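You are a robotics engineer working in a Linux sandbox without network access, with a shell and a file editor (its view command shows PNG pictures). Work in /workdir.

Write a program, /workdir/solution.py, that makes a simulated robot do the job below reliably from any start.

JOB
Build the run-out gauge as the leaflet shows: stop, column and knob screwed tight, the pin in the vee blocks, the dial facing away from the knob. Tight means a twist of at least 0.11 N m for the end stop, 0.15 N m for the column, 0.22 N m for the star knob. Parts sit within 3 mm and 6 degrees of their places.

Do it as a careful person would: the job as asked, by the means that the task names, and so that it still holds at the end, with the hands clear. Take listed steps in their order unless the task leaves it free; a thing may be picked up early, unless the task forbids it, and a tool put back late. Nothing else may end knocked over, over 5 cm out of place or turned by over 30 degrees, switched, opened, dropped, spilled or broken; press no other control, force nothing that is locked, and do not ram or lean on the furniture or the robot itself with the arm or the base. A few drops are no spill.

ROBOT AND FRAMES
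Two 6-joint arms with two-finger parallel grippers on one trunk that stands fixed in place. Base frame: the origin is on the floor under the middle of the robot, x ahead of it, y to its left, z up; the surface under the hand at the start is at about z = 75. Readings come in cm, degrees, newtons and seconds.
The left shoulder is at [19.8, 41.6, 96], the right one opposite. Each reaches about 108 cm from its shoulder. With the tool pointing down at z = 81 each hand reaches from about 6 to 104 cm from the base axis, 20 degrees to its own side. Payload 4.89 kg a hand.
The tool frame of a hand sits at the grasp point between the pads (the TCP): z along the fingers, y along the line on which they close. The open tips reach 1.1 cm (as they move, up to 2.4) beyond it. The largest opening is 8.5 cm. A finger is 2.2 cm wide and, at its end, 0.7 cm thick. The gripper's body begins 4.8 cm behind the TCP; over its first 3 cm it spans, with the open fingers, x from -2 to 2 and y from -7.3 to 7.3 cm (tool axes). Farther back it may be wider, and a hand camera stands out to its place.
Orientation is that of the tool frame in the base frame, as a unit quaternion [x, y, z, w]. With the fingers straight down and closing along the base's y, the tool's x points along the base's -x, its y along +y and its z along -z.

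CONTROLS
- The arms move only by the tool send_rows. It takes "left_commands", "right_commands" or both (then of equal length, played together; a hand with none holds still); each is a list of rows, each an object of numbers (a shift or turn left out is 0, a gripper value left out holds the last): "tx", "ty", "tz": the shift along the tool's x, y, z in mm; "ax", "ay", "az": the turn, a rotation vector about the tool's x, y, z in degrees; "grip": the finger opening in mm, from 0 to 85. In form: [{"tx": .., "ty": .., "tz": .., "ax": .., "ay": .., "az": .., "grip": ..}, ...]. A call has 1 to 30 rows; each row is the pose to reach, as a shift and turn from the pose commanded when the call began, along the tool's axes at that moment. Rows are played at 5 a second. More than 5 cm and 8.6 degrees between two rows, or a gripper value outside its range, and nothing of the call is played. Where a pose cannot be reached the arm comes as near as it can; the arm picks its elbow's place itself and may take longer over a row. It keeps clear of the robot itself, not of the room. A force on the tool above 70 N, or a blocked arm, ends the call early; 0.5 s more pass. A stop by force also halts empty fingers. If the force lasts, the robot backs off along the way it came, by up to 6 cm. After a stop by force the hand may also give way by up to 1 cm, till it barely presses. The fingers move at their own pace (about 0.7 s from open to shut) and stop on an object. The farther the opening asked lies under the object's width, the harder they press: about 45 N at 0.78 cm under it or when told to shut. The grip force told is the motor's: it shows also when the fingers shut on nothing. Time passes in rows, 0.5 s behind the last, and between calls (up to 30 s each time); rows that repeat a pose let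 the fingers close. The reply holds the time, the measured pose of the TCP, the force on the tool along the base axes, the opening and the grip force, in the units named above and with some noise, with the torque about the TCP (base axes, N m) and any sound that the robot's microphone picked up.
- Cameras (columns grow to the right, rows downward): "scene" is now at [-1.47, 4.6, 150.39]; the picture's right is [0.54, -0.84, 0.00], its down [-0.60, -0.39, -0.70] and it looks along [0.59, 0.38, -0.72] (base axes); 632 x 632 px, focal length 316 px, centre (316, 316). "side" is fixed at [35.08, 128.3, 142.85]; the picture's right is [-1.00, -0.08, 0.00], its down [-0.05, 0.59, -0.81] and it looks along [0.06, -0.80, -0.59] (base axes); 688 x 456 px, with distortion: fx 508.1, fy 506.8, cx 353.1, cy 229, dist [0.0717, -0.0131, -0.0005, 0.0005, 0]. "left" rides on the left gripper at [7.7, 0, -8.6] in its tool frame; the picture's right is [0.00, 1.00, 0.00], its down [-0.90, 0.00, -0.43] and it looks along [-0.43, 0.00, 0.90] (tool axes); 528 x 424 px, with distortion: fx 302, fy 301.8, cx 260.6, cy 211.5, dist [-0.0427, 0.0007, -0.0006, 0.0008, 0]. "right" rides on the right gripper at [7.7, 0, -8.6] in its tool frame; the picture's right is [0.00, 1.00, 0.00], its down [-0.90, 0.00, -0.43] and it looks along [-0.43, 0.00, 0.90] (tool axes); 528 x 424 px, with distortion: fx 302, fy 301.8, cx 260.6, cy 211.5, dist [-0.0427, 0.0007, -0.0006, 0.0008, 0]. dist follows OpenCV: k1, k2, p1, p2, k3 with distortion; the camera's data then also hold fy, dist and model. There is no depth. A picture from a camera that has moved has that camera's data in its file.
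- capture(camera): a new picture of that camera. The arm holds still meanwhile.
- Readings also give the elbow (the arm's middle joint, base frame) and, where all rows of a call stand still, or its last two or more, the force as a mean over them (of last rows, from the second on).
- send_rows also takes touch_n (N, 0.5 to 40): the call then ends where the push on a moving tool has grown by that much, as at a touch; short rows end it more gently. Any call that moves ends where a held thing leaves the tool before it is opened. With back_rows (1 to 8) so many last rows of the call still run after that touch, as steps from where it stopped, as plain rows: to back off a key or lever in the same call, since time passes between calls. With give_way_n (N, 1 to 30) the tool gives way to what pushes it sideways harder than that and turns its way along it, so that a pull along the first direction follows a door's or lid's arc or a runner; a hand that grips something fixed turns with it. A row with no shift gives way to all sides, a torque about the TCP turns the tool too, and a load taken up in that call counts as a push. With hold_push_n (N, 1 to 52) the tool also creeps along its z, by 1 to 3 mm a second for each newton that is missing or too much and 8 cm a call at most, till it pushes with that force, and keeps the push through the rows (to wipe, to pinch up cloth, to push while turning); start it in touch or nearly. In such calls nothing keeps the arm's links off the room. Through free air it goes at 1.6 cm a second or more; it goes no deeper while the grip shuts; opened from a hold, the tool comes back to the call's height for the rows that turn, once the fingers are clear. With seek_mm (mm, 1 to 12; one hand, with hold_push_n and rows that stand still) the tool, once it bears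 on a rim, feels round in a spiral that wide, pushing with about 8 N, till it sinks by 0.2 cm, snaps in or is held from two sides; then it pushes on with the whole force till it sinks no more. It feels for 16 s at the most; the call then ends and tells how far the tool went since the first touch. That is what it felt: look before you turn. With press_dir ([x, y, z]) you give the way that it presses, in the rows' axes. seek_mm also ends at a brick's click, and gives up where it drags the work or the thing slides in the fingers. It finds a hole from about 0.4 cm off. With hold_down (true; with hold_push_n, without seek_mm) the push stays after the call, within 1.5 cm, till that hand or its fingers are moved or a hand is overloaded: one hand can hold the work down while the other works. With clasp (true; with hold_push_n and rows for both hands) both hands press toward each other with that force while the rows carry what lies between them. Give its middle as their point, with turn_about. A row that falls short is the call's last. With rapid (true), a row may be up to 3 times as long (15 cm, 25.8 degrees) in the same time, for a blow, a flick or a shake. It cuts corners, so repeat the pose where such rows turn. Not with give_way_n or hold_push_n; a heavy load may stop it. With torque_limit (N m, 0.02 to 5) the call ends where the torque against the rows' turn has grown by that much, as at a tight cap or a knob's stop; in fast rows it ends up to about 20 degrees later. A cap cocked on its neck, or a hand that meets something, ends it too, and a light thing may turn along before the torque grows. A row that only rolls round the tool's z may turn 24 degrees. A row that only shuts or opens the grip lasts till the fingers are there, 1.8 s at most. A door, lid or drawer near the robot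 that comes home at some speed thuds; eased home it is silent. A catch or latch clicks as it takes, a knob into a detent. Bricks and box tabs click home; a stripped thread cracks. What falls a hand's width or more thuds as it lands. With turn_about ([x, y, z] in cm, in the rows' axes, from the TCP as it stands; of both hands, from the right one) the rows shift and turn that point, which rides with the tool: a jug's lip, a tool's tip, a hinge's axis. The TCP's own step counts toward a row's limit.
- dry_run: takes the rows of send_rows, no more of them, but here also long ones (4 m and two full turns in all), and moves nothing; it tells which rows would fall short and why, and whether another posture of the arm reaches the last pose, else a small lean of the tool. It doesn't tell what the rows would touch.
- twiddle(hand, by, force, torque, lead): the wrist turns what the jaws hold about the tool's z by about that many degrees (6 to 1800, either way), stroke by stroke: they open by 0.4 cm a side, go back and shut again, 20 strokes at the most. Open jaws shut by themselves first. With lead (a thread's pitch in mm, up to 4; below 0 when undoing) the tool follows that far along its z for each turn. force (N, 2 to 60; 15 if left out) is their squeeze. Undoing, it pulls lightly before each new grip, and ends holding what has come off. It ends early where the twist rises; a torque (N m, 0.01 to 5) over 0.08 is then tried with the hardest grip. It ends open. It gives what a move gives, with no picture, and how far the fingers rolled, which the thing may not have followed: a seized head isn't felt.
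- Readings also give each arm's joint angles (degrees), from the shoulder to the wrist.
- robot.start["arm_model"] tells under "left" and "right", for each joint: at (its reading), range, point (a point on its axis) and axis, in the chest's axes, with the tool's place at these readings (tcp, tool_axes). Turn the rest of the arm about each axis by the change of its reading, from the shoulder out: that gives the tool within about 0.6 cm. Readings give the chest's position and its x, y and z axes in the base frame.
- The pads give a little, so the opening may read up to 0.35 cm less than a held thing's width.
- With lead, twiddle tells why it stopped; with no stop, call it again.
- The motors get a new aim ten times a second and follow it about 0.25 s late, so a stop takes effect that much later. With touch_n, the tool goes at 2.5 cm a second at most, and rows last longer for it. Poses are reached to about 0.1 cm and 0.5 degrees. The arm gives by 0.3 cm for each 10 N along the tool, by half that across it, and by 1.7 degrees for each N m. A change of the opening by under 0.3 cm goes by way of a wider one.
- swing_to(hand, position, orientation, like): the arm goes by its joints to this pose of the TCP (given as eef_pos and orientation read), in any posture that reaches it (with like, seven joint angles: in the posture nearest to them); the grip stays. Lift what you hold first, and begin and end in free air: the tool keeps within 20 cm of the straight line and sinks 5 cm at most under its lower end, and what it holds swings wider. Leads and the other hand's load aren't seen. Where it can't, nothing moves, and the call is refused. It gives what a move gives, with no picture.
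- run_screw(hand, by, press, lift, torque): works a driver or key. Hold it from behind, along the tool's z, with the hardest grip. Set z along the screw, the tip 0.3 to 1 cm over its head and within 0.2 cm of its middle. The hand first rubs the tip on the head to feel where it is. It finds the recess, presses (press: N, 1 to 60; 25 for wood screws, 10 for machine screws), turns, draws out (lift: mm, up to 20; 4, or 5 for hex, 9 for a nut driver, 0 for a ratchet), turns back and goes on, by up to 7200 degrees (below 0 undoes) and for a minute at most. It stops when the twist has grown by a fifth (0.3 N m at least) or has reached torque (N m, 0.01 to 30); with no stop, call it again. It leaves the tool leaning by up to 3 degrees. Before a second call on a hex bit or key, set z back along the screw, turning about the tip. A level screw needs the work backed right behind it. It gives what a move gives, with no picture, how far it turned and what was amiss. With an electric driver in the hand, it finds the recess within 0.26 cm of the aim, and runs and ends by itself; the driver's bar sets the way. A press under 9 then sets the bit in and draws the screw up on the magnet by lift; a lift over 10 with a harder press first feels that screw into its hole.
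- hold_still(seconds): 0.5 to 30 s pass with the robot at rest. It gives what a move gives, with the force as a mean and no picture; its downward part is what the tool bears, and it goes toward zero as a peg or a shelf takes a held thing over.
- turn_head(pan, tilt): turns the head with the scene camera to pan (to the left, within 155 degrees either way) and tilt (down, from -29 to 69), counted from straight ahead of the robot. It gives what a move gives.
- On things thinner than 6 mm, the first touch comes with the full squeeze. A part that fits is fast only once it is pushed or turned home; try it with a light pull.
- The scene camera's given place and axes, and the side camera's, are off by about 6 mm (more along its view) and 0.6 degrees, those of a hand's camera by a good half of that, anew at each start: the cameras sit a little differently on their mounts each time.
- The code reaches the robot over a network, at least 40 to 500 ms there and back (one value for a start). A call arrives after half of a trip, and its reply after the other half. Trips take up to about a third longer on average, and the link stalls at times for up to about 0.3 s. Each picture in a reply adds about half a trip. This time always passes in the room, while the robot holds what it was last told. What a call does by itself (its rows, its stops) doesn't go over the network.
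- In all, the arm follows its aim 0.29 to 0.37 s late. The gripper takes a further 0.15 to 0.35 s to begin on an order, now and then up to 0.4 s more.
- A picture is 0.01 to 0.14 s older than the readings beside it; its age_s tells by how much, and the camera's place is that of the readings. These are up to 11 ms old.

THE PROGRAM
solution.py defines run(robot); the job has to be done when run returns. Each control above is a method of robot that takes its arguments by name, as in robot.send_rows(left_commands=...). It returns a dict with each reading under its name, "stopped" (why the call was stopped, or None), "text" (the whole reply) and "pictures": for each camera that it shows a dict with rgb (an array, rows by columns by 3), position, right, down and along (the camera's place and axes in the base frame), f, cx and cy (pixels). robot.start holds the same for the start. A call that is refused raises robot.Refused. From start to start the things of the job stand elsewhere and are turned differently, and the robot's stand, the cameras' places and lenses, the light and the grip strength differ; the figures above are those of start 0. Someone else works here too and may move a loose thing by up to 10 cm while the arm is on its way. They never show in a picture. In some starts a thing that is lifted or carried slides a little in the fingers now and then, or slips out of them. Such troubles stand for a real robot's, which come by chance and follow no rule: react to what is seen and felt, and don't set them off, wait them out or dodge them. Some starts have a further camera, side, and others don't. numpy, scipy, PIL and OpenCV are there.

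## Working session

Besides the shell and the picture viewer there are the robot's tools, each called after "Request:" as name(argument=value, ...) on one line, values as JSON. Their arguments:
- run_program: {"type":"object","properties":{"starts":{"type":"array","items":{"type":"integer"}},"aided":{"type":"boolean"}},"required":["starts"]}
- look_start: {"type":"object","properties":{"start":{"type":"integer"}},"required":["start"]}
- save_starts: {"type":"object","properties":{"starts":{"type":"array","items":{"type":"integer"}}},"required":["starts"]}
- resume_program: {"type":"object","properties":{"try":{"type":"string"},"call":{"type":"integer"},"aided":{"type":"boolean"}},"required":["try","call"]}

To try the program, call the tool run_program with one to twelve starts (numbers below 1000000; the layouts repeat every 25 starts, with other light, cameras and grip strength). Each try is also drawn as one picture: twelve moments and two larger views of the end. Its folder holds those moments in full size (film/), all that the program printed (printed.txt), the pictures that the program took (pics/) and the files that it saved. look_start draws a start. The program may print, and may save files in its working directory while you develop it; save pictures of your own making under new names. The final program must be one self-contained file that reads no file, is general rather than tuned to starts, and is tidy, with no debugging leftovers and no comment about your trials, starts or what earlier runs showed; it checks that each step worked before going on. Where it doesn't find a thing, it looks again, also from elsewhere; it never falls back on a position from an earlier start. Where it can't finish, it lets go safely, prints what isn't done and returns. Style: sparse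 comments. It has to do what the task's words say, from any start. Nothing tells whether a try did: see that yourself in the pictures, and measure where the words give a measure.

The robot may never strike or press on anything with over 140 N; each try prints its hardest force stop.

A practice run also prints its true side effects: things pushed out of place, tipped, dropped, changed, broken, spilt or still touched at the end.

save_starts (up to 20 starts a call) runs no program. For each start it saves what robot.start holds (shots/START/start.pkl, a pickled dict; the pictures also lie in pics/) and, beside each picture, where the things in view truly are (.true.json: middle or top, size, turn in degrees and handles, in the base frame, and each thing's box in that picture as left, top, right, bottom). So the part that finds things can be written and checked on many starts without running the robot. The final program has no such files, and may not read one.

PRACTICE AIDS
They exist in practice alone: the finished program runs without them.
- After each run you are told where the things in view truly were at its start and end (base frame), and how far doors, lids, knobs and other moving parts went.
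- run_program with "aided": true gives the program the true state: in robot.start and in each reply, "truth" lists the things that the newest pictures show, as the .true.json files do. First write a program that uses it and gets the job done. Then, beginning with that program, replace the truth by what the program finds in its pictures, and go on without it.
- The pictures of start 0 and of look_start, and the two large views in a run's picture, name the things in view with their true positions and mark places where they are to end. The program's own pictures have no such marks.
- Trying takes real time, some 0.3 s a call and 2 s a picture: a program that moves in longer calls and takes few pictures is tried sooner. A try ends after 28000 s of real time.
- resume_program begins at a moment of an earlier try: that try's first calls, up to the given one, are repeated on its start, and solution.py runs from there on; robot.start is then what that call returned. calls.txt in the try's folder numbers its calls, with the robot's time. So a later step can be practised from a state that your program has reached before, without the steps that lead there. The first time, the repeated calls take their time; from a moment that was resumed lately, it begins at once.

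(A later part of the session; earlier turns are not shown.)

```bash
cd /workdir && cat src/p2*.py
```

```text
# ---------------------------------------------------------------- seeing

BINS = 8


class Shape(Solid):
    """A solid with the edges that a camera can see: outlines, creases and marks (loop, normal of its face)."""

    def __init__(self, pieces, marks=(), pitch=.2, painted=None):
        super().__init__(pieces)
        edges = [(a, b, n, n, True) for loop, n in marks for a, b in zip(loop, np.roll(loop, -1, 0))]
        marked = len(edges)
        for hull in self.hulls:
            normals = hull.equations[:, :3]
            for i, (triangle, neighbours) in enumerate(zip(hull.simplices, hull.neighbors)):
                for k, j in enumerate(neighbours):
                    bend = normals[i] @ normals[j]
                    if j > i and bend < .9999:
                        edges.append((*hull.points[np.delete(triangle, k)], normals[i], normals[j], bend < .55))
        rows = []
        for k, (a, b, n1, n2, sharp) in enumerate(edges):
            length = norm(b - a)
            n = max(1, round(length / pitch))
            rows += [np.r_[a + (b - a) * (i + .5) / n, (b - a) / length, n1, n2, sharp, k < marked, length / n / pitch]
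                     for i in range(n)]
        rows = np.array(rows)
        self.points, self.tangents, self.face1, self.face2 = np.split(rows[:, :12], 4, 1)
        self.sharp, self.marked = rows[:, 12] > 0, rows[:, 13] > 0
        self.weights = np.minimum(rows[:, 14], 1.5) * np.where(self.marked, 1.5, 1)
        self.cloud = self.surface(.4 if self.radius < 8 else .6 if self.radius < 15 else 1.2)
        inner = np.vstack([p.mean(0) + .65 * (Solid([p]).surface(self.radius / 6) - p.mean(0)) for p in painted or pieces])
        self.inner = inner[np.random.default_rng(0).permutation(len(inner))[:24]]
        self.seen_from = {}

    def edges(self, eye):
        sight = eye - self.points
        front1, front2 = (self.face1 * sight).sum(1) > 0, (self.face2 * sight).sum(1) > 0
        i = np.flatnonzero((front1 ^ front2) | (self.sharp & front1))
        return i[~self.hides(self.points[i], eye)]

    def sketch(self, eye, count=64):
        """An even sample of the edges and points just outside the outline, kept for like lines of sight."""
        key = tuple(np.round(unit(eye - self.centre) * 9))
        if key not in self.seen_from:
            i = self.edges(eye)
            total = np.cumsum(self.weights[i])
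            i = i[np.searchsorted(total, (np.arange(count) + .5) / count * total[-1])]
            sight, out = unit(self.points[i] - eye), self.face1[i] + self.face2[i]
            beside = self.points[i] + .6 * unit(out - sight * (out * sight).sum(1, keepdims=True))
            self.seen_from[key] = i, beside[~self.hides(beside + 30 * sight, eye, -.2)][::2]
        return self.seen_from[key]


TINTS = {
    'table': lambda r, g, b: ramp(np.hypot(r - g, b - g), .09, .05) * ramp(g, -1.1, -.8),
    'green': lambda r, g, b: (.6 + .4 * ramp(g - b, .02, .05)) * ramp(g - r, -.05, -.01),
    'white': lambda r, g, b: ramp(g, -.1, .15) * ramp(abs(r - b), .6, .4),
    'wood': lambda r, g, b: ramp(r - b, .25, .5) * ramp(r - g, .1, .2),
    'yellow': lambda r, g, b: ramp(g - b - 1.2 * (r - g), .1, .3) * ramp(r - g, 0, .1),
    'blue': lambda r, g, b: ramp(b - r, .2, .6),
    'red': lambda r, g, b: ramp(r - g, .4, .8),
    'black': lambda r, g, b: ramp(np.maximum(r, b), -.15, -.55),
    'steel': lambda r, g, b: ramp(abs(r - b), .6, .4) * ramp(g, -1.3, -.9),
}


class View:
    """A picture freed of lens distortion. Colours are taken relative to the table's."""

    def __init__(self, picture, tool=None, gap=None, mount=np.eye(4), links=()):
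        self.picture, self.tool, self.gap = picture, tool, gap
        self.K = np.array([[picture['f'], 0, picture['cx'] - .5],
                           [0, picture.get('fy', picture['f']), picture['cy'] - .5], [0, 0, 1]])
        self.height, self.width = picture['rgb'].shape[:2]
        maps = cv2.initUndistortRectifyMap(self.K, np.array(picture.get('dist', np.zeros(5)), float), None, self.K,
                                           (self.width, self.height), cv2.CV_32FC1)
        rgb = cv2.remap(picture['rgb'].astype(np.float32), *maps, cv2.INTER_CUBIC, borderMode=cv2.BORDER_REPLICATE)
        self.rgb = cv2.GaussianBlur(rgb, (0, 0), .7).clip(0, 255)
        self.given = frame(picture['position'], np.c_[picture['right'], picture['down'], picture['along']])
        self.remount(mount)
        self.free = np.zeros((self.height, self.width), np.uint8)
        self.free[3:-3, 3:-3] = 1
        if tool is not None:
            self.free[-14:] = 0
            for piece in finger_pieces(gap):
                piece[:, 2] = np.maximum(piece[:, 2], -8)
                outline = cv2.convexHull(self.project(apply(tool, piece)).clip(-900, 1500).astype(np.int32))
                cv2.fillConvexPoly(self.free, outline, 0)
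                cv2.polylines(self.free, [outline], True, 0, 16 if (mount == np.eye(4)).all() else 3)
        for point in links:
            depth = (point - self.eye) @ self.pose[:3, 2]
            if depth > .6 * norm(point - self.eye):
                centre = self.project(point).clip(-3000, 3000).astype(int).tolist()
                cv2.circle(self.free, centre, int(8 * self.K[0, 0] * norm(point - self.eye) / depth ** 2), 0, -1)
        self.table = np.median(self.rgb[self.free > 0], axis=0)
        self.cache = {}

    def remount(self, mount):
        self.pose = self.given @ mount
        self.eye, self.matrix = self.pose[:3, 3], self.pose[:3, :3] @ self.K.T

    def project(self, points):
        h = (points - self.eye) @ self.matrix
        return h[..., :2] / np.maximum(h[..., 2:], .5)

    def pixel(self, uv):
        u, v = (uv + .5).astype(np.int32).T
        return (v.clip(0, self.height - 1) * self.width + u.clip(0, self.width - 1)).T

    def scale(self, point):
        return self.K[0, 0] / max((point - self.eye) @ self.pose[:3, 2], 5)

    def depths(self, things):
        """For each pixel, how far one can see past the fingers and these things."""
        depth = np.where(self.free > 0, np.float32(1e3), np.float32(-1e3))
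        for thing in things:
            eye, rays = apply(inv(thing.pose), self.eye), inv(self.matrix) @ thing.pose[:3, :3]
            if (apply(thing.pose, thing.shape.centre) - self.eye) @ self.pose[:3, 2] < -thing.shape.radius:
                continue
            for piece, planes in zip(thing.shape.pieces, np.split(thing.shape.planes, thing.shape.first[1:])):
                h = (apply(thing.pose, piece) - self.eye) @ self.matrix
                uv = h[:, :2] / h[:, 2:] if h[:, 2].min() > 1 else np.array([[0, 0], [self.width, self.height]])
                u0, v0 = np.clip(uv.min(0), 0, [self.width, self.height]).astype(int)
                u1, v1 = np.clip(uv.max(0) + 2, 0, [self.width, self.height]).astype(int)
                u, v = np.arange(u0, u1, dtype=np.float32), np.arange(v0, v1, dtype=np.float32)[:, None]
                enter, leave = np.zeros((v1 - v0, u1 - u0), np.float32), np.float32(1e3)
                for (a, b, c), outside in zip((planes[:, :3] @ rays.T).tolist(), (planes[:, :3] @ eye + planes[:, 3]).tolist()):
                    closing = -(a * u + b * v + c)
                    t = outside / np.maximum(closing, 1e-6) if outside > 0 else outside / np.minimum(closing, -1e-6)
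                    enter, leave = (np.maximum(enter, t), leave) if outside > 0 else (enter, np.minimum(leave, t))
                window = depth[v0:v1, u0:u1]
                np.minimum(window, np.where(enter < leave, enter, 1e3), out=window)
        return depth.ravel()

    def shows(self, points, depths):
        return (points - self.eye) @ self.pose[:3, 2] < depths[self.pixel(self.project(points))] + .15

    def balance(self, spots, things=()):
        """Takes the table's colour from these spots on it."""
        points = spots[self.shows(spots, self.depths(things))]
        if len(points) > 20:
            self.table = np.median(self.rgb.reshape(-1, 3)[self.pixel(self.project(points))], axis=0)
            self.cache = {}

    def tint(self, name):
        if name not in self.cache:
            logs = np.log((cv2.GaussianBlur(self.rgb, (0, 0), .8) + 6) / (self.table + 6))
            self.cache[name] = TINTS[name](*logs.transpose(2, 0, 1)).ravel()
        return self.cache[name]

    def response(self, spread):
        """For each edge direction and pixel, whether such an edge lies within the spread."""
        spread = int(np.clip(round(spread), 0, 8))
        if spread not in self.cache:
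            rgb = self.rgb / np.float32(self.table.mean())
            gx, gy = cv2.Sobel(rgb, -1, 1, 0, scale=1 / 8), cv2.Sobel(rgb, -1, 0, 1, scale=1 / 8)
            xx, xy, yy = [(a * b).mean(2) for a, b in ((gx, gx), (gx, gy), (gy, gy))]
            size = np.sqrt(xx + yy)
            crest = ramp(size / (cv2.dilate(size, np.ones((3, 3))) + 1e-6), .6, .9) * ramp(size, .008, .05)
            normal = np.arctan2(2 * xy, xx - yy) / 2
            maps = []
            for k in range(BINS):
                edge = crest * ramp(abs(np.cos(normal - k * np.pi / BINS)), .8, .97)
                near = cv2.dilate(edge, cv2.getStructuringElement(cv2.MORPH_ELLIPSE, (2 * spread + 1,) * 2))
                near = cv2.GaussianBlur(near, (0, 0), .5 + .3 * spread)
                maps.append((near - .6 * cv2.blur(near, (21 + 6 * spread,) * 2)).astype(np.float16).ravel())
            self.cache[spread] = np.array(maps)
        return self.cache[spread]

    def trace(self, shape, T, i):
        """Pixels and normals of edge samples."""
        points = apply(T, shape.points[i])
        uv = self.project(points)
        along = unit(self.project(points + .02 * shape.tangents[i] @ T[:3, :3].T) - uv)
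        return uv, np.c_[-along[:, 1], along[:, 0]]

    def outline(self, shape, T, depths):
        i = shape.edges(apply(inv(T), self.eye))
        i = i[self.shows(apply(T, shape.points[i]), depths)]
        return (i, *self.trace(shape, T, i))

    def snap(self, uv, normals, reach):
        """Offset and strength of the likeliest edge along each normal."""
        d = np.arange(-reach - 1, reach + 1.01, .5)
        q = (uv[:, None] + normals[:, None] * d[:, None]).astype(np.float32)
        profile = cv2.remap(self.rgb, q[..., 0], q[..., 1], cv2.INTER_LINEAR)
        slope = norm(profile[:, 2:] - profile[:, :-2], axis=2)
        d, middle, rows = d[2:-2], slope[:, 1:-1], np.arange(len(uv))
        peak = (middle >= slope[:, :-2]) & (middle >= slope[:, 2:])
        j = (peak * np.sqrt(middle) * np.exp(-.85 * (d / reach) ** 2)).argmax(1)
        a, b, c = slope[rows, j], slope[rows, j + 1], slope[rows, j + 2]
        return d[j] + (.25 * (a - c) / np.minimum(a - 2 * b + c, -1e-3)).clip(-.5, .5), peak[rows, j] * ramp(b, 2, 16)

    def roughness(self, T, radius, z):
        """How much the brightness changes along a cylinder about this height, on the side that faces the camera."""
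        facing = heading(apply(inv(T), self.eye))
        rim = np.array([rot(Z, facing + a) @ X for a in range(-60, 61, 8)]) * radius
        uv = self.project(apply(T, rim[:, None] + np.outer(z + np.arange(-.35, .36, .07), Z))).astype(np.float32)
        if not self.free.ravel()[self.pixel(uv)].all():
            return np.nan
        shade = np.log(cv2.remap(self.rgb, uv[..., 0], uv[..., 1], cv2.INTER_LINEAR).mean(2) + 25)
        return ((shade[:, 4:] - 2 * shade[:, 2:-2] + shade[:, :-4]) ** 2).mean()

    def match(self, shape, tint, T, shifts, slack, depths):
        """For each shift of the pose: the share of its edges in view, and how well edges, colour and ground agree."""
        i, beside = shape.sketch(apply(inv(T), self.eye))
        normals = self.trace(shape, T, i)[1]
        bins = np.round(np.arctan2(normals[:, 1], normals[:, 0]) / np.pi * BINS).astype(int) % BINS
        h = ((apply(T, np.r_[shape.points[i], shape.inner, beside]) - self.eye) @ self.matrix).astype(np.float32)
        h = h + (shifts @ self.matrix).astype(np.float32)[:, None]
        pixel = self.pixel(h[..., :2] / np.maximum(h[..., 2:], .5))
        n, m = len(i), len(i) + len(shape.inner)
        seen, ground = h[:, :m, 2] < depths[pixel[:, :m]] + .15, depths[pixel[:, m:]] > 500
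        edges = self.response(slack * self.scale(T[:3, 3]))[bins, pixel[:, :n]].astype(np.float32) * seen[:, :n]
        mean = edges.sum(1) / (seen[:, :n].sum(1) + 1)
        facing = np.cos((bins[:, None] - np.arange(BINS)) * np.pi / BINS) ** 6
        weakest = ((edges @ facing + mean[:, None]) / (seen[:, :n] @ facing + 1)).min(1)
        colour = (self.tint(tint)[pixel[:, n:m]] * seen[:, n:]).sum(1) / (seen[:, n:].sum(1) + .5)
        bare = ((self.tint('table')[pixel[:, m:]] * ground).sum(1) + 3) / (ground.sum(1) + 3)
        return seen[:, :n].mean(1), ((mean + weakest) / 2).clip(0) * ramp(colour, -.1, .6) * ramp(bare, -.1, .75)


def rate(sights, shape, tint, T, shifts=np.zeros((1, 3)), slack=.05, least_seen=.45):
    """How well a shape at this pose, and at its shifts, explains the views; sights are (view, depths)."""
    total, weight = np.zeros(len(shifts)), np.zeros(len(shifts))
    centre = apply(T, shape.centre)
    for view, depths in sights:
        uv, scale = view.project(centre), view.scale(centre)
        if (abs(uv - view.K[:2, 2]) < view.K[:2, 2] + (shape.radius + 3) * scale).all():
            share, score = view.match(shape, tint, T, shifts, slack, depths)
            share = share ** 2 * min(1, scale * shape.radius / 16)
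            total, weight = total + share * score, weight + share
    return total / np.maximum(weight, least_seen)


def exposure(sights, shape, T):
    """The largest share of a shape's edges that one of the views would show."""
    return max((view.match(shape, 'table', T, np.zeros((1, 3)), .05, depths)[0][0] for view, depths in sights), default=0)


def promising(sights, shape, tint, rest, spots):
    """The spots over which the views show the right colour, with edges all round."""
    middle = spots + apply(rest, shape.centre) * Z
    votes, shown = np.zeros(len(spots)), np.zeros(len(spots))
    for view, depths in sights:
        seen = view.shows(middle, depths)
        if seen.any():
            size = int(np.clip(view.scale(middle[seen].mean(0)) * min(shape.radius, 3), 3, 41))
            likely = cv2.blur(ramp(view.tint(tint), .4, .7).reshape(view.height, -1).astype(np.float32), (size, size))
            if shape.radius < 8:
                for edges in view.response(1).reshape(BINS // 2, 2, view.height, -1) > .4:
                    likely *= cv2.dilate(edges.any(0).astype(np.uint8), np.ones((2 * size + 3,) * 2))
            votes += seen * ramp(likely.ravel()[view.pixel(view.project(middle))], .1, .3)
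            shown += seen
    return spots[votes > .6 * shown]


def scan(sights, shape, tint, rests, spots, step, keep):
    """The best few poses among these rest poses, centred over these spots."""
    tiles, found = np.unique(spots[:, :2] // max(5, step * 12), axis=0, return_inverse=True)[1].ravel(), []
    for k in np.unique(tiles):
        tile = spots[tiles == k]
        centre = tile.mean(0)
        clearest = sorted(sights, key=lambda s: -s[0].shows(tile + Z, s[1]).mean() * s[0].scale(centre))[:3]
        for rest in rests:
            T = shifted(rest, centre - apply(rest, shape.centre) * [1, 1, 0])
            scores = rate(clearest if shape.radius < 8 else sights, shape, tint, T, tile - centre, step * .6)
            found.append((scores.max(), shifted(T, tile[scores.argmax()] - centre)))
    best = []
    for score, T in sorted(found, key=lambda f: -f[0]):
        if score > .05 and len(best) < keep and all(distance(T, B) > 3 * step or turn_between(T, B) > 40 for B in best):
            best.append(T)
    return best


def fit(scene, sigma, reaches=(6, 4, 3, 2, 2)):
    """Least-squares match of edges. scene(x) lists (view, depths, shape, pose); sigma bounds each unknown."""
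    sigma = np.array(sigma, float)
    x = np.zeros(len(sigma))
    for reach in reaches:
        samples = []
        for k, (view, depths, shape, T) in enumerate(scene(x)):
            i, uv, normals = view.outline(shape, T, depths)
            if len(i):
                offset, strength = view.snap(uv, normals, reach)
                samples.append((k, i, uv + normals * offset[:, None], normals, strength * shape.weights[i]))
        if not samples:
            break

        def misfit(x):
            items = scene(x)
            return np.concatenate([((items[k][0].project(apply(items[k][3], items[k][2].points[i])) - edge) * normals).sum(1)
                                   for k, i, edge, normals, _ in samples])

        strength, start = np.concatenate([s[4] for s in samples]), misfit(x)
        J = np.array([(misfit(x + e * 1e-3) - start) / 1e-3 for e in np.eye(len(x))]).T
        change = 0 * x
        for k in range(6):
            w = strength / (1 + ((start + J @ change) / max(.5, reach * .6 ** (k + 1))) ** 2)
            change = np.linalg.solve(J.T @ (J * w[:, None]) + np.diag(sigma ** -2), -J.T @ (w * start) - x / sigma ** 2)
        x = x + change
    return x


def refine(sights, shape, T, reaches=(4, 3, 2, 2), sigma=(1, 1, 10)):
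    """The pose shifted and turned on its support, to suit the views."""
    centre = apply(T, shape.centre)

    def moved(x):
        return about(centre, slide(*x)) @ T

    return moved(fit(lambda x: [(view, depths, shape, moved(x)) for view, depths in sights], sigma, reaches))


def sharpen(sights, shape, tint, T, step, swing):
    """The best of a fine grid of poses round this one, refined."""
    centre, shifts = apply(T, shape.centre), disc((0, 0), step, step / 4.01) * [1, 1, 0]
    poses = [about(centre, spin(a)) @ T for a in np.linspace(-swing, swing, 7 if swing else 1)]
    scores = np.array([rate(sights, shape, tint, P, shifts, step / 6) for P in poses])
    k, j = np.unravel_index(scores.argmax(), scores.shape)
    return refine(sights, shape, shifted(poses[k], shifts[j]), (3, 2, 2))


def search(sights, shape, tint, rests, spots, step, keep=6):
    """Likely poses as (score, pose)."""
    swing = .8 * turn_between(*rests[:2]) if len(rests) > 1 else 0
    poses = [sharpen(sights, shape, tint, T, step, swing) for T in scan(sights, shape, tint, rests, spots, step, keep)]
    return [(rate(sights, shape, tint, T)[0], T) for T in poses]


def table_edge(sights, origin, outward, distances):
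    """The nearest long straight edge at the table's height, as (normal, offset), or None."""
    lines = []
    for turn in range(-12, 13):
        normal = rot(Z, turn) @ outward
        along = np.cross(Z, normal)
        points = origin + distances[:, None, None] * normal + np.arange(-33, 34, 1.5)[:, None] * along
        total, count = 0, 12
        for view, depths in sights:
            uv = view.project(points)
            du, dv = np.moveaxis(view.project(points + .1 * along) - uv, -1, 0)
            bins = np.round(np.arctan2(du, -dv) / np.pi * BINS).astype(int) % BINS
            seen = view.shows(points, depths)
            total = total + (view.response(2)[bins, view.pixel(uv)] * seen).sum(1, dtype=float)
            count = count + seen.sum(1)
        lines += [(score, d, normal) for score, d in zip(total / count, distances)]
    best = max(line[0] for line in lines)
    if best < .2:
        return None
    nearest = min(d for score, d, _ in lines if score > .7 * best)
    _, d, normal = max((line for line in lines if line[1] < nearest + 1), key=lambda line: line[0])
    return normal, origin @ normal + d
```

```bash
cd /workdir && cat src/p3*.py src/p4*.py
```

```text
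# ---------------------------------------------------------------- the things on the table

DECK = 2.5


def lying_cylinder(r, y0, y1, z, bevel=0.0):
    return cylinder(r, y0, y1, bevel)[:, [0, 2, 1]] + z * Z


def bores(height, *holes):
    return [(circle(r, z, 0, y), n) for r, y in holes for z, n in ((height, Z), (0, -Z))]


def ring(outer, inner, height):
    return Shape([cylinder(outer, 0, height)], bores(height, (inner, 0)))


def vee_block():
    half = np.array([(x, y, z) for x in (-.5, .5) for y, z in ((0, 0), (1.8, 0), (1.8, 4.2), (.8, 4.2), (0, 3.4))])
    return Shape([half, half * [1, -1, 1], box(-.5, .5, -1.7, 1.7, 0, 3.4)])


def star_knob():
    lobes = np.r_[cylinder(.5, 1.5, 2.7, .1, 0, 1.35, 12), cylinder(.5, 1.5, 2.7, .1, 0, -1.35, 12),
                  box(-1.05, 1.05, -.01, .01, 1.55, 2.65)]
    return Shape([lobes @ rot(Z, a) for a in (0, 60, 120)] + [cylinder(.85, 0, 1.6)], [(circle(.45, 0), -Z)])


def base_plate():
    rims = [oblong(0, 0, 14.4 + .6 * np.cos(a), 16.4 + .6 * np.cos(a), z + way * .3 * np.sin(a))
            for a in np.radians([0, 30, 60, 90]) for z, way in ((DECK - .3, 1), (.6, -1))]
    marks = circle(.71, DECK, 0, 6), oblong(1.7, -4.8, 1.26, 3.86, DECK), oblong(-1.7, -4.8, 1.26, 3.86, DECK)
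    shape = Shape([np.vstack(rims)], [(loop, Z) for loop in marks], pitch=.15)
    crisp = (shape.points[:, 2] > 2) & ~(abs(shape.points[:, :2]) > [6.9, 7.9]).all(1)
    shape.weights *= np.where(shape.marked, 1, np.where(crisp, .7, .05))
    return shape


def dial_indicator():
    stem = [lying_cylinder(r, y0, y1, .8) for r, y0, y1 in ((.6, -2.5, -2), (.42, -4.7, -2), (.2, -6.2, -4.6), (.3, 2, 2.85))]
    shape = Shape([cylinder(2.2, 0, 1.6)] + stem, [(circle(2.03, 1.63), Z)], painted=[cylinder(2.2, 1.5, 1.6)])
    shape.weights *= np.where(shape.marked, 1, np.where(norm(shape.points[:, :2], axis=1) < 2.25, .1, 1.2))
    return shape


def leaflet_stand():
    board = np.array([(x, y + t, z) for x in (-21, 21) for y, z in ((-9.65, 0), (3.85, 26.5)) for t in (0, .4)])
    return Shape([board, box(-21, 21, -9.4, 9.65, 0, .3)], pitch=.8)


BASE = base_plate()
HOLDER = Shape([box(-8.5, 8.5, -2.8, 2.8, 0, 4.6), box(-1.3, -.1, -2.2, 2.2, 4.5, 5.2)],
               [(circle(.72, 4.6, -5.5), Z), (circle(.5, 4.6, 5), Z)], pitch=.3)
LEAFLET = leaflet_stand()
STOP = Shape([cylinder(1, 0, 4.2, .1)], [(circle(.35, 0), -Z), (circle(.96, 4.17), Z)])
COLUMN = Shape([cylinder(1.386, 0, 3.15, n=6) @ rot(Z, 30), cylinder(.6, 3, 6.6, .08, n=16), cylinder(.38, 6.5, 8.3, .08, n=12)])
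ROD = Shape([cylinder(.6, 0, 8.5, .1, n=20)], [(circle(.55, 8.47), Z)], painted=[cylinder(.6, 8.3, 8.5)])
VEE = vee_block()
PIN = Shape([cylinder(.6, -2.4, 2.4, .05)])
THICK, THIN, WASHER = ring(1.24, .7, 1.4), ring(1.24, .7, 1.0), ring(1.28, .48, .4)
ARM = Shape([box(-1.5, 1.5, -7, 7, 0, 1.2)], bores(1.2, (.7, 5.4), (.66, 1.1), (.76, -5.4)))
KNOB = star_knob()
BUSH = Shape([cylinder(1.1, 1.2, 2), cylinder(.69, 0, 1.3, .08, n=20)], bores(2, (.52, 0)))
DIAL = dial_indicator()

Grip = namedtuple('Grip', 'point axes width depth cost', defaults=[0])
Thread = namedtuple('Thread', 'lead start needed')


class Thing:
    """downs are the sides that it can rest on; it looks alike when turned by period about its z (0: round).

    A plain cylinder's ends are told apart by a notch at a height along it.
    """

    def __init__(self, name, shape, tint, period=360, downs=(-Z,), notch=None):
        self.name, self.shape, self.tint, self.period, self.notch = name, shape, tint, period, notch
        turns = [spin(180, X) if down[2] > 0 else frame(R=aligning(down, -Z)) for down in downs]
        self.rests = [raised(T, -shape.lowest(T)) if T[2, 2] < .9 else T for T in turns]
        self.pose = self.last_seen = None

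    def headings(self, rest):
        """A pose in each heading that looks different."""
        period = self.period if abs(rest[2, 2]) > .9 else 360
        return [spin(a) @ rest for a in np.arange(0, period or 1, np.clip(40 / self.shape.radius, 7, 20))]


class Part(Thing):
    """seat is its pose on the base, entry how far over that it can first touch, and turns are as good as none."""

    def __init__(self, name, shape, tint, seat, entry, grips, turns, thread=None, mate=None, **looks):
        super().__init__(name, shape, tint, **looks)
        self.seat, self.entry, self.grips, self.turns = seat, entry, grips, turns
        self.thread, self.mate = thread, mate
        self.fitted = False


def kit():
    """The parts in the leaflet's order."""
    def grip(z, width, depth, axes=circle(1, 0), cost=0, y=0):
        return Grip(np.array([0, y, z]), np.array(axes), width, depth, cost)

    def at(x, y, z):
        return frame((x, y, z))

    spins, still = [spin(a) for a in range(0, 360, 15)], [np.eye(4)]
    flat, tall, any_side = dict(period=0), dict(period=0, downs=(-Z, -X)), (-Z, -X, Z)
    stop = Part('end stop', STOP, 'yellow', at(-3.45, -4.8, DECK), 1.1, [grip(3.1, 2, .9)], spins,
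                Thread(1.0, .4, .11), period=0, downs=any_side, notch=1.3)
    column = Part('column', COLUMN, 'steel', at(0, 1.7, DECK), 1.2,
                  [grip(2.5, 2.4, .9, circle(1, 0, n=6)), grip(5.2, 1.2, .6, cost=4)], spins,
                  Thread(1.25, .5, .15), period=60, downs=(-Z, -X))
    rod = Part('guide rod', ROD, 'steel', at(0, 6, 1.3), 1.2, [grip(7.4, 1.2, .9), grip(1.1, 1.2, .9, cost=1)],
               spins + [about(ROD.centre, spin(180, X)) @ S for S in spins], **tall)
    vees = [Part('vee block', VEE, 'black', at(x, -4.8, 1.3), 1.2,
                 [grip(3.4, 3.6, .9, (Y, -Y)), grip(2.9, 1, .7, (X, -X), 2)], spins[::12], period=180, downs=(-Z, -X))
            for x in (-1.7, 1.7)]
    pin = Part('setting pin', PIN, 'steel', frame((.1, -4.8, 5.55), aligning(-X, -Z)), .6, [grip(0, 1.2, .35, (Y, -Y))],
               spins, period=0, downs=(-X,), notch=-1.45)
    thick = Part('thick spacer', THICK, 'blue', at(0, 1.7, 5.6), 5.2, [grip(.7, 2.48, .5)], spins, **tall)
    thin = Part('thin spacer', THIN, 'red', at(0, 1.7, 7), 3.8, [grip(.5, 2.48, .35)], spins, **tall)
    arm = Part('gauge arm', ARM, 'yellow', at(0, .6, 8), 2.8,
               [grip(.6, 3, .42, (X, -X), abs(y) * .6, y) for y in (0, -3, 3, -5.5, 5.5)], still)
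    washer = Part('washer', WASHER, 'steel', at(0, 1.7, 9.2), 1.6, [grip(.25, 2.56, .25)], spins, **flat)
    knob = Part('star knob', KNOB, 'black', at(0, 1.7, 9.6), 1.2, [grip(2.1, 3.65, .9)], spins,
                Thread(1.25, .75, .22), period=60, downs=any_side)
    bush = Part('stem bush', BUSH, 'yellow', at(0, -4.8, 8), 1.2, [grip(1.65, 2.2, .38)], spins,
                mate=(arm, -5.4 * Y), period=0, downs=any_side)
    askew = [axis for axis in circle(1, 0) if .1 < abs(axis[1]) < .8]
    dial = Part('dial indicator', DIAL, 'white', frame((0, -4, 12.5), rot(X, 90)), 3.7,
                [grip(.8, 4.4, .65, (X, -X)), grip(.8, 4.4, .65, askew, 6), grip(.8, 1.6, .9, (Z, -Z), y=1)],
                [about(.8 * Z, spin(a, Y)) for a in range(0, 360, 15)], mate=(bush, 0 * Y))
    return [stop, column, rod, *vees, pin, thick, thin, arm, washer, knob, bush, dial]


# ---------------------------------------------------------------- one arm

class Rig:
    """The robot and its latest readings."""

    def __init__(self, robot):
        self.robot, self.now = robot, robot.start

    def call(self, control, **arguments):
        try:
            reply = getattr(self.robot, control)(**arguments)
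        except self.robot.Refused as refusal:
            raise Trouble(f'{control} was refused: {refusal}')
        if 'left_eef_pos' in reply:
            self.now = reply
        return reply

    def picture(self, camera):
        self.call('hold_still', seconds=.5)
        return self.call('capture', camera=camera)['pictures'][camera]


class Hand:
    def __init__(self, rig, side):
        self.rig, self.side, self.root = rig, side, root_of(side)
        self.mount = np.eye(4)
        self.calibrated = self.parked = False
        self.part = self.grip = self.grasp = None

    def reading(self, name):
        return np.array(self.rig.now[f'{self.side}_{name}'])

    @property
    def pose(self):
        return frame(self.reading('eef_pos'), Rotation.from_quat(self.reading('orientation')).as_matrix())

    @property
    def gap(self):
        return float(self.reading('finger_gap'))

    def holds(self, grip):
        return -.4 < self.gap - grip.width < .3

    def send(self, rows, **options):
        self.parked = False
        return self.rig.call('send_rows', **{f'{self.side}_commands': rows}, **options)['stopped']

    def follow(self, poses, opening=None, **options):
        """Plays the poses as rows and tells why the arm stopped early, if it did."""
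        start, rows = self.pose, []
        for k, T in enumerate(poses):
            step = inv(start) @ T
            row = dict(zip(('tx', 'ty', 'tz', 'ax', 'ay', 'az'), np.r_[step[:3, 3] * 10, rotvec(step[:3, :3])].tolist()))
            rows.append(row if opening is None else dict(row, grip=float(opening * 10)))
            if len(rows) == 30 or turn_between(start, T) > 165 or k == len(poses) - 1:
                stopped = self.send(rows, **options)
                if stopped:
                    return stopped
                start, rows = T, []
        return None

    def line(self, goal, step=1.5, **options):
        return self.follow(straight(self.pose, goal, step), **options)

    def settle(self, goal, tolerance=.04):
        for _ in range(5):
            error = self.pose[:3, 3] - goal[:3, 3]
            if norm(error * [1, 1, .6]) < tolerance and turn_between(self.pose, goal) < .4:
                break
            stopped = self.follow(straight(self.pose, goal, .8) + [goal])
            if stopped:
                raise Trouble(stopped)

    def set_opening(self, opening):
        self.send([{'grip': float(np.clip(opening, 0, OPEN) * 10)}] * 2)

    def look(self):
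        picture = self.rig.picture(self.side)
        q, limbs = joints(self.side, self.pose), []
        if q is not None:
            links = np.r_[[self.root - 18 * Z, self.root], posture(self.side, q)[1][:4]]
            limbs = np.vstack([np.linspace(a, b, 9) for a, b in zip(links, links[1:])])
        if self.part:
            self.part.pose = self.pose @ self.grasp
        return View(picture, self.pose, self.gap, self.mount, limbs)
```

```bash
cd /workdir && cat src/p5*.py src/p6*.py
```

```text
# ---------------------------------------------------------------- moving about the table and looking at it

PARKED = frame((-4, -88, TABLE + 39), pointing_down(-100))
BACK_WALL = np.mgrid[-60:61:4, 17:18, 0:60:4].reshape(3, -1).T
WORK_AREA = np.mgrid[-46:32:1.5, -48:0:1.5, 0:1].reshape(3, -1).T
HEADROOM = 10.3


class Bench:
    def __init__(self, robot):
        self.rig = Rig(robot)
        self.hands = [Hand(self.rig, side) for side in SIDES]
        self.base = Thing('base', BASE, 'green')
        self.holder = Thing('parts holder', HOLDER, 'wood')
        self.leaflet = Thing('leaflet', LEAFLET, 'white')
        self.parts = kit()

    def part(self, name):
        return next(part for part in self.parts if part.name == name)

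    def known(self, *without):
        things = [self.base, self.holder, self.leaflet] + self.parts
        return [t for t in things if t.pose is not None and t not in without]

    def loose(self):
        held = [hand.part for hand in self.hands]
        return [part for part in self.parts if not part.fitted and part not in held]

    def cloud(self, *without):
        wall = np.zeros((0, 3)) if self.leaflet.pose is None else apply(self.leaflet.pose, BACK_WALL)
        return np.vstack([wall] + [apply(t.pose, t.shape.cloud) for t in self.known(*without)])

    def seat_of(self, part):
        """The part's place, following the hole that takes it."""
        seat = self.base.pose @ part.seat
        if part.mate and part.mate[0].fitted:
            mate, hole = part.mate
            seat = shifted(seat, (apply(mate.pose, hole) - apply(self.base.pose @ mate.seat, hole)) * [1, 1, 0])
        return seat

    def hands_for(self, point):
        """The hands, the one better placed to work at this point first."""
        return sorted(self.hands, key=lambda hand: abs(level_gap(point, hand.root) - 52) + 12 * hand.parked)

    def way(self, hand, goal, opening=None):
        cloud, gap = self.cloud(hand.part), max(hand.gap, opening or 0)
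        load = (hand.part.shape, hand.grasp) if hand.part else None
        return route(hand.side, hand.pose, goal, lambda T: clearance(hand.side, T, gap, cloud, load))

    def drive(self, hand, way, opening=None):
        step, turn = (2.4, 6) if hand.part else (4.5, 8)
        stopped = hand.follow([T for stretch in way for T in paced(stretch, step, turn) + [stretch[-1]]], opening)
        if stopped or distance(hand.pose, way[-1][-1]) > 1.5:
            raise Trouble(stopped or 'the arm fell short')

    def travel(self, hand, goal, opening=None):
        """Takes a hand to a pose, with the other one parked; false where no way leads there."""
        way = self.way(hand, goal, opening)
        if way is None:
            return False
        for other in self.hands:
            if other is not hand:
                self.park(other)
        self.drive(hand, way, opening)
        return True

    def go(self, hand, goal, opening=None):
        if not self.travel(hand, goal, opening):
            raise Trouble(f'no way is clear for the {hand.side} arm')

    def park(self, hand):
        if not hand.parked:
            way = self.way(hand, MIRROR[hand.side] @ PARKED @ MIRROR[hand.side])
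            if way is None:
                raise Trouble(f'the {hand.side} arm cannot be parked')
            self.drive(hand, way)
            hand.parked = True

    def viewpoints(self, hand, target, dist, yaw=None, elevation=65, lean=0, of=None):
        """Tool poses that show the target, the nearest to the wished-for one first."""
        yaw = heading(target - hand.root) if yaw is None else yaw
        cloud = self.cloud(hand.part)
        screens = [(t.shape, inv(t.pose)) for t in self.known(hand.part, of) if t.shape.radius > 8]
        options = product(range(-180, 180, 15), range(25, 90, 10), (1, 1.25, 1.6))
        for turn, dip, farther in sorted(options, key=lambda o: abs(o[0]) / 30 + abs(o[1] - elevation) / 12 + 4 * o[2]):
            R = pointing_down(yaw + turn, 90 - LENS_PITCH - dip + lean)
            eye = target - pointing_down(yaw + turn, 90 - dip)[:, 2] * dist * farther
            T = frame(eye - R @ LENS, R)
            if (in_range(joints(hand.side, T)) and gripper(hand.gap if hand.part else OPEN).lowest(T) > TABLE + HEADROOM
                    and not any(shape.hides(apply(to, [target + .3 * Z]), apply(to, eye))[0] for shape, to in screens)
                    and clearance(hand.side, T, OPEN, cloud, hand.part and (hand.part.shape, hand.grasp)) > 2.2):
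                yield T

    def look_at(self, hand, target, dist, **wishes):
        for _, T in zip(range(6), self.viewpoints(hand, target, dist, **wishes)):
            if self.travel(hand, T, None if hand.part else OPEN):
                return self.look(hand)
        return None

    def look(self, hand):
        view = hand.look()
        view.balance(apply(self.leaflet.pose, WORK_AREA), self.known())
        return view

    def sights(self, views, *without):
        return [(view, view.depths(self.known(*without, *self.loose()))) for view in views]


# ---------------------------------------------------------------- finding things

SURVEY = (-30, -39), (0, -41), (28, -39), (28, -16), (0, -20), (-32, -16)
ROUND_THE_BASE = (-4, 0, 65), (3, -80, 65), (-4, -150, 65), (0, -50, 45), (-2, 0, 80), (0, 50, 45), (3, 90, 65), (-4, 140, 65)
LIKELY, SEEN = .22, .15


def best_of(found):
    return max(found, key=lambda f: f[0], default=(0, None))


class Finder(Bench):
    def __init__(self, robot):
        super().__init__(robot)
        self.edges = []

    def survey(self):
        """Finds the leaflet, the base, the holder and as many parts as a first round of views shows."""
        for hand in self.hands:
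            hand.line(raised(hand.pose, PARKED[2, 3] - hand.pose[2, 3]), 4)
            self.park(hand)
        self.find_leaflet()
        L = self.leaflet.pose
        hand = self.hands_for(apply(L, [0, -30, 0]))[0]
        views = [self.look_at(hand, apply(L, [x, y, 0]), 38, yaw=heading(L[:3, 1]) - x / 2 * (y > -30), lean=8)
                 for x, y in SURVEY]
        views = [view for view in views if view]
        self.recognise(self.leaflet, views, 8, least=.05)
        self.find_edges(views)
        self.hunt(self.base, views)
        close_views = self.calibrate(hand)
        for view in views:
            view.remount(hand.mount)
        self.recognise(self.leaflet, views, 2)
        self.find_holder(views + close_views)
        self.find_parts(views + close_views)
        for part in self.parts:
            if part.pose is None:
                self.hunt(part, views)

    def find_leaflet(self):
        pan, tilt = self.rig.now['head pan, tilt']
        for turn in (0, 25, -25, 50, -50):
            if turn:
                self.rig.call('turn_head', pan=pan + turn, tilt=tilt)
            score, pose = self.sweep(self.leaflet, [View(self.rig.picture('scene'))], disc((62, 15), 70, 1.2), 1.2)
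            if score > SEEN:
                self.leaflet.pose = pose
                return
        raise Trouble('the leaflet was not found')

    def find_edges(self, views):
        L, sights = self.leaflet.pose, self.sights(views)
        edges = [table_edge(sights, apply(L, middle), L[:3, :3] @ outward, np.arange(0, 32, .3))
                 for middle, outward in (((0, -38, 0), -Y), ((24, -17, 0), X))]
        self.edges = [edge for edge in edges if edge]

    def calibrate(self, hand):
        """Finds how a hand's camera sits on its mount, and the base's exact pose, from views round the base."""
        B = self.base.pose
        views = [self.look_at(hand, apply(B, [0, y, DECK]), 20, yaw=heading(B[:3, 3] - hand.root) + turn,
                              elevation=elevation, of=self.base) for y, turn, elevation in ROUND_THE_BASE]
        views = [view for view in views if view]
        sights = self.sights(views, self.base)

        def scene(x):
            for view in views:
                view.remount(hand.mount @ nudge(x[4:]))
            return [(view, depths, BASE, B @ slide(*x[:4])) for view, depths in sights]

        x = fit(scene, [1, 1, 3, 1, .4, .4, .4, .5, .5, .5], (12, 8, 6, 4, 3, 2, 2))
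        if len(views) < 3 or rate(sights, BASE, 'green', scene(x)[0][3])[0] < LIKELY:
            raise Trouble(f'the {hand.side} camera could not be checked against the base')
        hand.mount, hand.calibrated = hand.mount @ nudge(x[4:]), True
        self.move_base(B @ slide(*x[:4]))
        return views

    def move_base(self, pose):
        for part in self.parts:
            if part.fitted:
                part.pose = pose @ inv(self.base.pose) @ part.pose
        self.base.pose = pose

    def find_holder(self, views):
        """The rod stands in the holder and the washer lies on its rib, which tells its ends apart."""
        views = self.hunt(self.holder, views)
        pose, sights = self.holder.pose, self.sights(views, self.holder)
        rod, washer = self.part('guide rod'), self.part('washer')
        in_hole, on_rib = frame((-5.5, 0, .4)), frame((-.7, 0, 5.2))

        def evidence(H):
            self.holder.pose = H
            rod.pose, washer.pose = H @ in_hole, H @ on_rib
            return sum(self.nearby(part, views, .4)[0] for part in (rod, washer))

        evidence(max((pose, refine(sights, HOLDER, pose @ spin(180))), key=evidence))

    def find_parts(self, views):
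        """Each spot goes to the kind of part that explains it best."""
        spots, sights, found = self.table_spots(.5), self.sights(views), []
        spots = spots[spots[:, 2] < TABLE + 1]
        for part in {part.name: part for part in self.parts if part.pose is None}.values():
            near = promising(sights, part.shape, part.tint, part.rests[0], spots)
            found += [(*f, part.name) for f in search(sights, part.shape, part.tint, part.headings(part.rests[0]), near, .5)]
        for score, pose, name in sorted(found, key=lambda f: -f[0] * (.55 if f[2] == 'setting pin' else 1)):
            part = next((part for part in self.parts if part.name == name and part.pose is None), None)
            if part and score > LIKELY and not self.clashes(part, pose):
                part.pose = pose

    def clashes(self, thing, pose, *without):
        """The things that would be in the way of one at this pose."""
        to_thing = inv(raised(pose, .3))
        return [t for t in self.known(thing, *without) if thing.shape.gap_to(apply(to_thing @ t.pose, t.shape.cloud)) < -.2]

    def table_spots(self, step, margin=1.5):
        """Grid points on the table, lifted onto the base, the holder or the leaflet's foot where those lie."""
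        spots = apply(self.leaflet.pose, np.mgrid[-58:48:step, -60:14:step, 0:1].reshape(3, -1).T)
        for normal, offset in self.edges:
            spots = spots[spots @ normal < offset - margin]
        for thing, size, height in ((self.leaflet, (21, 9.5), .3), (self.base, (7.5, 8.5), DECK), (self.holder, (8.5, 2.8), 4.6)):
            if thing.pose is not None:
                spots[(abs(apply(inv(thing.pose), spots)[:, :2]) < size).all(1), 2] += height
        return spots

    def sweep(self, thing, views, spots, step, rests=None):
        """The best score and pose for a thing that rests on one of the spots."""
        sights, found = self.sights(views, thing), []
        for rest in rests or thing.rests[:1]:
            near = promising(sights, thing.shape, thing.tint, rest, spots)
            found += search(sights, thing.shape, thing.tint, thing.headings(rest), near, step, keep=4)
        return best_of(f for f in found if not self.clashes(thing, f[1], *self.loose()))

    def nearby(self, thing, views, radius):
        """The best score and pose, in any heading, close to where a thing is thought to be."""
        step, rests = max(.25, radius / 10), thing.headings(raised(thing.pose, -TABLE))
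        rests = rests[-1:] + rests[:2] if thing is self.leaflet else rests
        spots = disc(apply(thing.pose, thing.shape.centre), radius, step)
        return best_of(search(self.sights(views, thing), thing.shape, thing.tint, rests, spots, step, keep=3))

    def recognise(self, thing, views, radius=1.2, least=SEEN):
        """Corrects a thing's pose; false if it is not there."""
        pose = self.nearby(thing, views, radius)[1]
        if pose is None or rate(self.sights(views, thing), thing.shape, thing.tint, pose, least_seen=.15)[0] < least:
            return False
        thing.pose = self.endways(thing, pose, views, thing.pose[:3, 2])
        return True

    def endways(self, thing, pose, views, direction):
        """The pose of a lying cylinder, pointing this way unless its notch shows at the other end."""
        if thing.notch is None or abs(pose[2, 2]) > .5:
            return pose
        reverse = about(apply(pose, thing.shape.centre), spin(180)) @ pose
        kept, other = sorted((pose, reverse), key=lambda T: -T[:3, 2] @ direction)
        radius = thing.shape.corners[:, 0].max()
        marks = np.array([[view.roughness(T, radius, thing.notch) for T in (kept, other)] for view in views])
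        here, there = marks[np.isfinite(marks).all(1)].sum(0)
        return other if there > 1.5 * here else kept

    def hunt(self, thing, views=()):
        """Finds a thing in these views or in new ones, and returns the closer views that confirmed it."""
        rests = thing.rests[:1] if thing.last_seen is None else thing.rests
        origin = apply(self.leaflet.pose, [0, -22, 0]) if thing.last_seen is None else thing.last_seen
        if thing.last_seen is not None and (closer := self.inspect(thing, origin, rests)):
            return closer
        step = 1 if thing.shape.radius > 8 else .5
        spots = self.table_spots(step)
        for view in chain(views, self.roam(origin, views)):
            for _ in range(3):
                score, pose = self.sweep(thing, [view], spots, step, rests)
                if score < SEEN:
                    break
                centre = apply(pose, thing.shape.centre)
                if closer := self.inspect(thing, centre, rests):
                    return closer
                spots = spots[level_gap(spots, centre) > 3]
        raise Trouble(f'the {thing.name} was not found')

    def inspect(self, thing, point, rests):
        """Looks at a point from two sides; if the thing is there, notes its pose and returns the views."""
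        large = thing.shape.radius > 8
        step = 1 if large else .35
        spots, at_seat = self.table_spots(step), not large and level_gap(point, self.seat_of(thing)[:3, 3]) < 4
        point = spots[level_gap(spots, point).argmin()] + Z
        if at_seat:
            point[2] = (point[2] + apply(self.seat_of(thing), thing.shape.centre)[2]) / 2
        views = [self.look_anyhow(point, 30 if large else 22, turn, lean=3, of=thing) for turn in (40, -40)]
        views = [view for view in views if view]
        found = [self.sweep(thing, views, spots[level_gap(spots, point) < (11 if large else 5)], step, rests)]
        if at_seat:
            found.append(self.over_seat(thing, views))
        score, pose = best_of(found)
        if score < LIKELY:
            return None
        rivals = [part for part in self.clashes(thing, pose) if part in self.loose()]
        if any(part.name == thing.name or self.nearby(part, views, 1)[0] > score for part in rivals):
            return None
        for part in rivals:
            part.pose = None
        thing.pose, thing.last_seen = self.endways(thing, pose, views, pose[:3, 2]), None
        return views

    def over_seat(self, part, views):
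        """The best score and pose for a part that is in its place or caught above it."""
        sights, lifts = self.sights(views, part), np.outer(np.arange(0, part.entry + .1, .1), Z)
        found = []
        for T in [self.seat_of(part) @ S for S in part.turns[:24 if part.period else 1]]:
            scores = rate(sights, part.shape, part.tint, T, lifts, .12)
            found.append((scores.max(), shifted(T, lifts[scores.argmax()])))
        pose = refine(sights, part.shape, best_of(found)[1], sigma=(.1, .1, 5))
        return rate(sights, part.shape, part.tint, pose)[0], pose

    def roam(self, origin, views):
        """New views of the table, outward from a point, and then again from other sides."""
        spots = self.table_spots(2, 4)
        for turn in (0, 70, -70):
            unseen = ~np.any([np.zeros(len(spots), bool)] + [self.covers(v, spots) for v in views if not turn], axis=0)
            for _ in range(14):
                if not unseen.any():
                    break
                crowd = cKDTree(spots[unseen]).query_ball_point(spots[unseen], 8, return_length=True)
                target = spots[unseen][(level_gap(spots[unseen], origin) - crowd / 8).argmin()]
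                unseen &= level_gap(spots, target) > 4
                view = self.look_anyhow(target, 30, turn, lean=6)
                if view:
                    unseen &= ~self.covers(view, spots)
                    yield view

    def covers(self, view, spots):
        """Which spots a view shows large enough, with room round them."""
        depths = view.depths(self.known())
        shown = [view.shows(spots + .8 * Z + 1.5 * way, depths) for way in (X, Y, -X, -Y)]
        return np.all(shown, axis=0) & (norm(spots - view.eye, axis=1) < 50)

    def look_anyhow(self, target, dist, turn, **wishes):
        for hand in self.hands_for(target):
            view = self.look_at(hand, target, dist, yaw=heading(target - hand.root) + turn, **wishes)
            if view:
                return view
        return None
```

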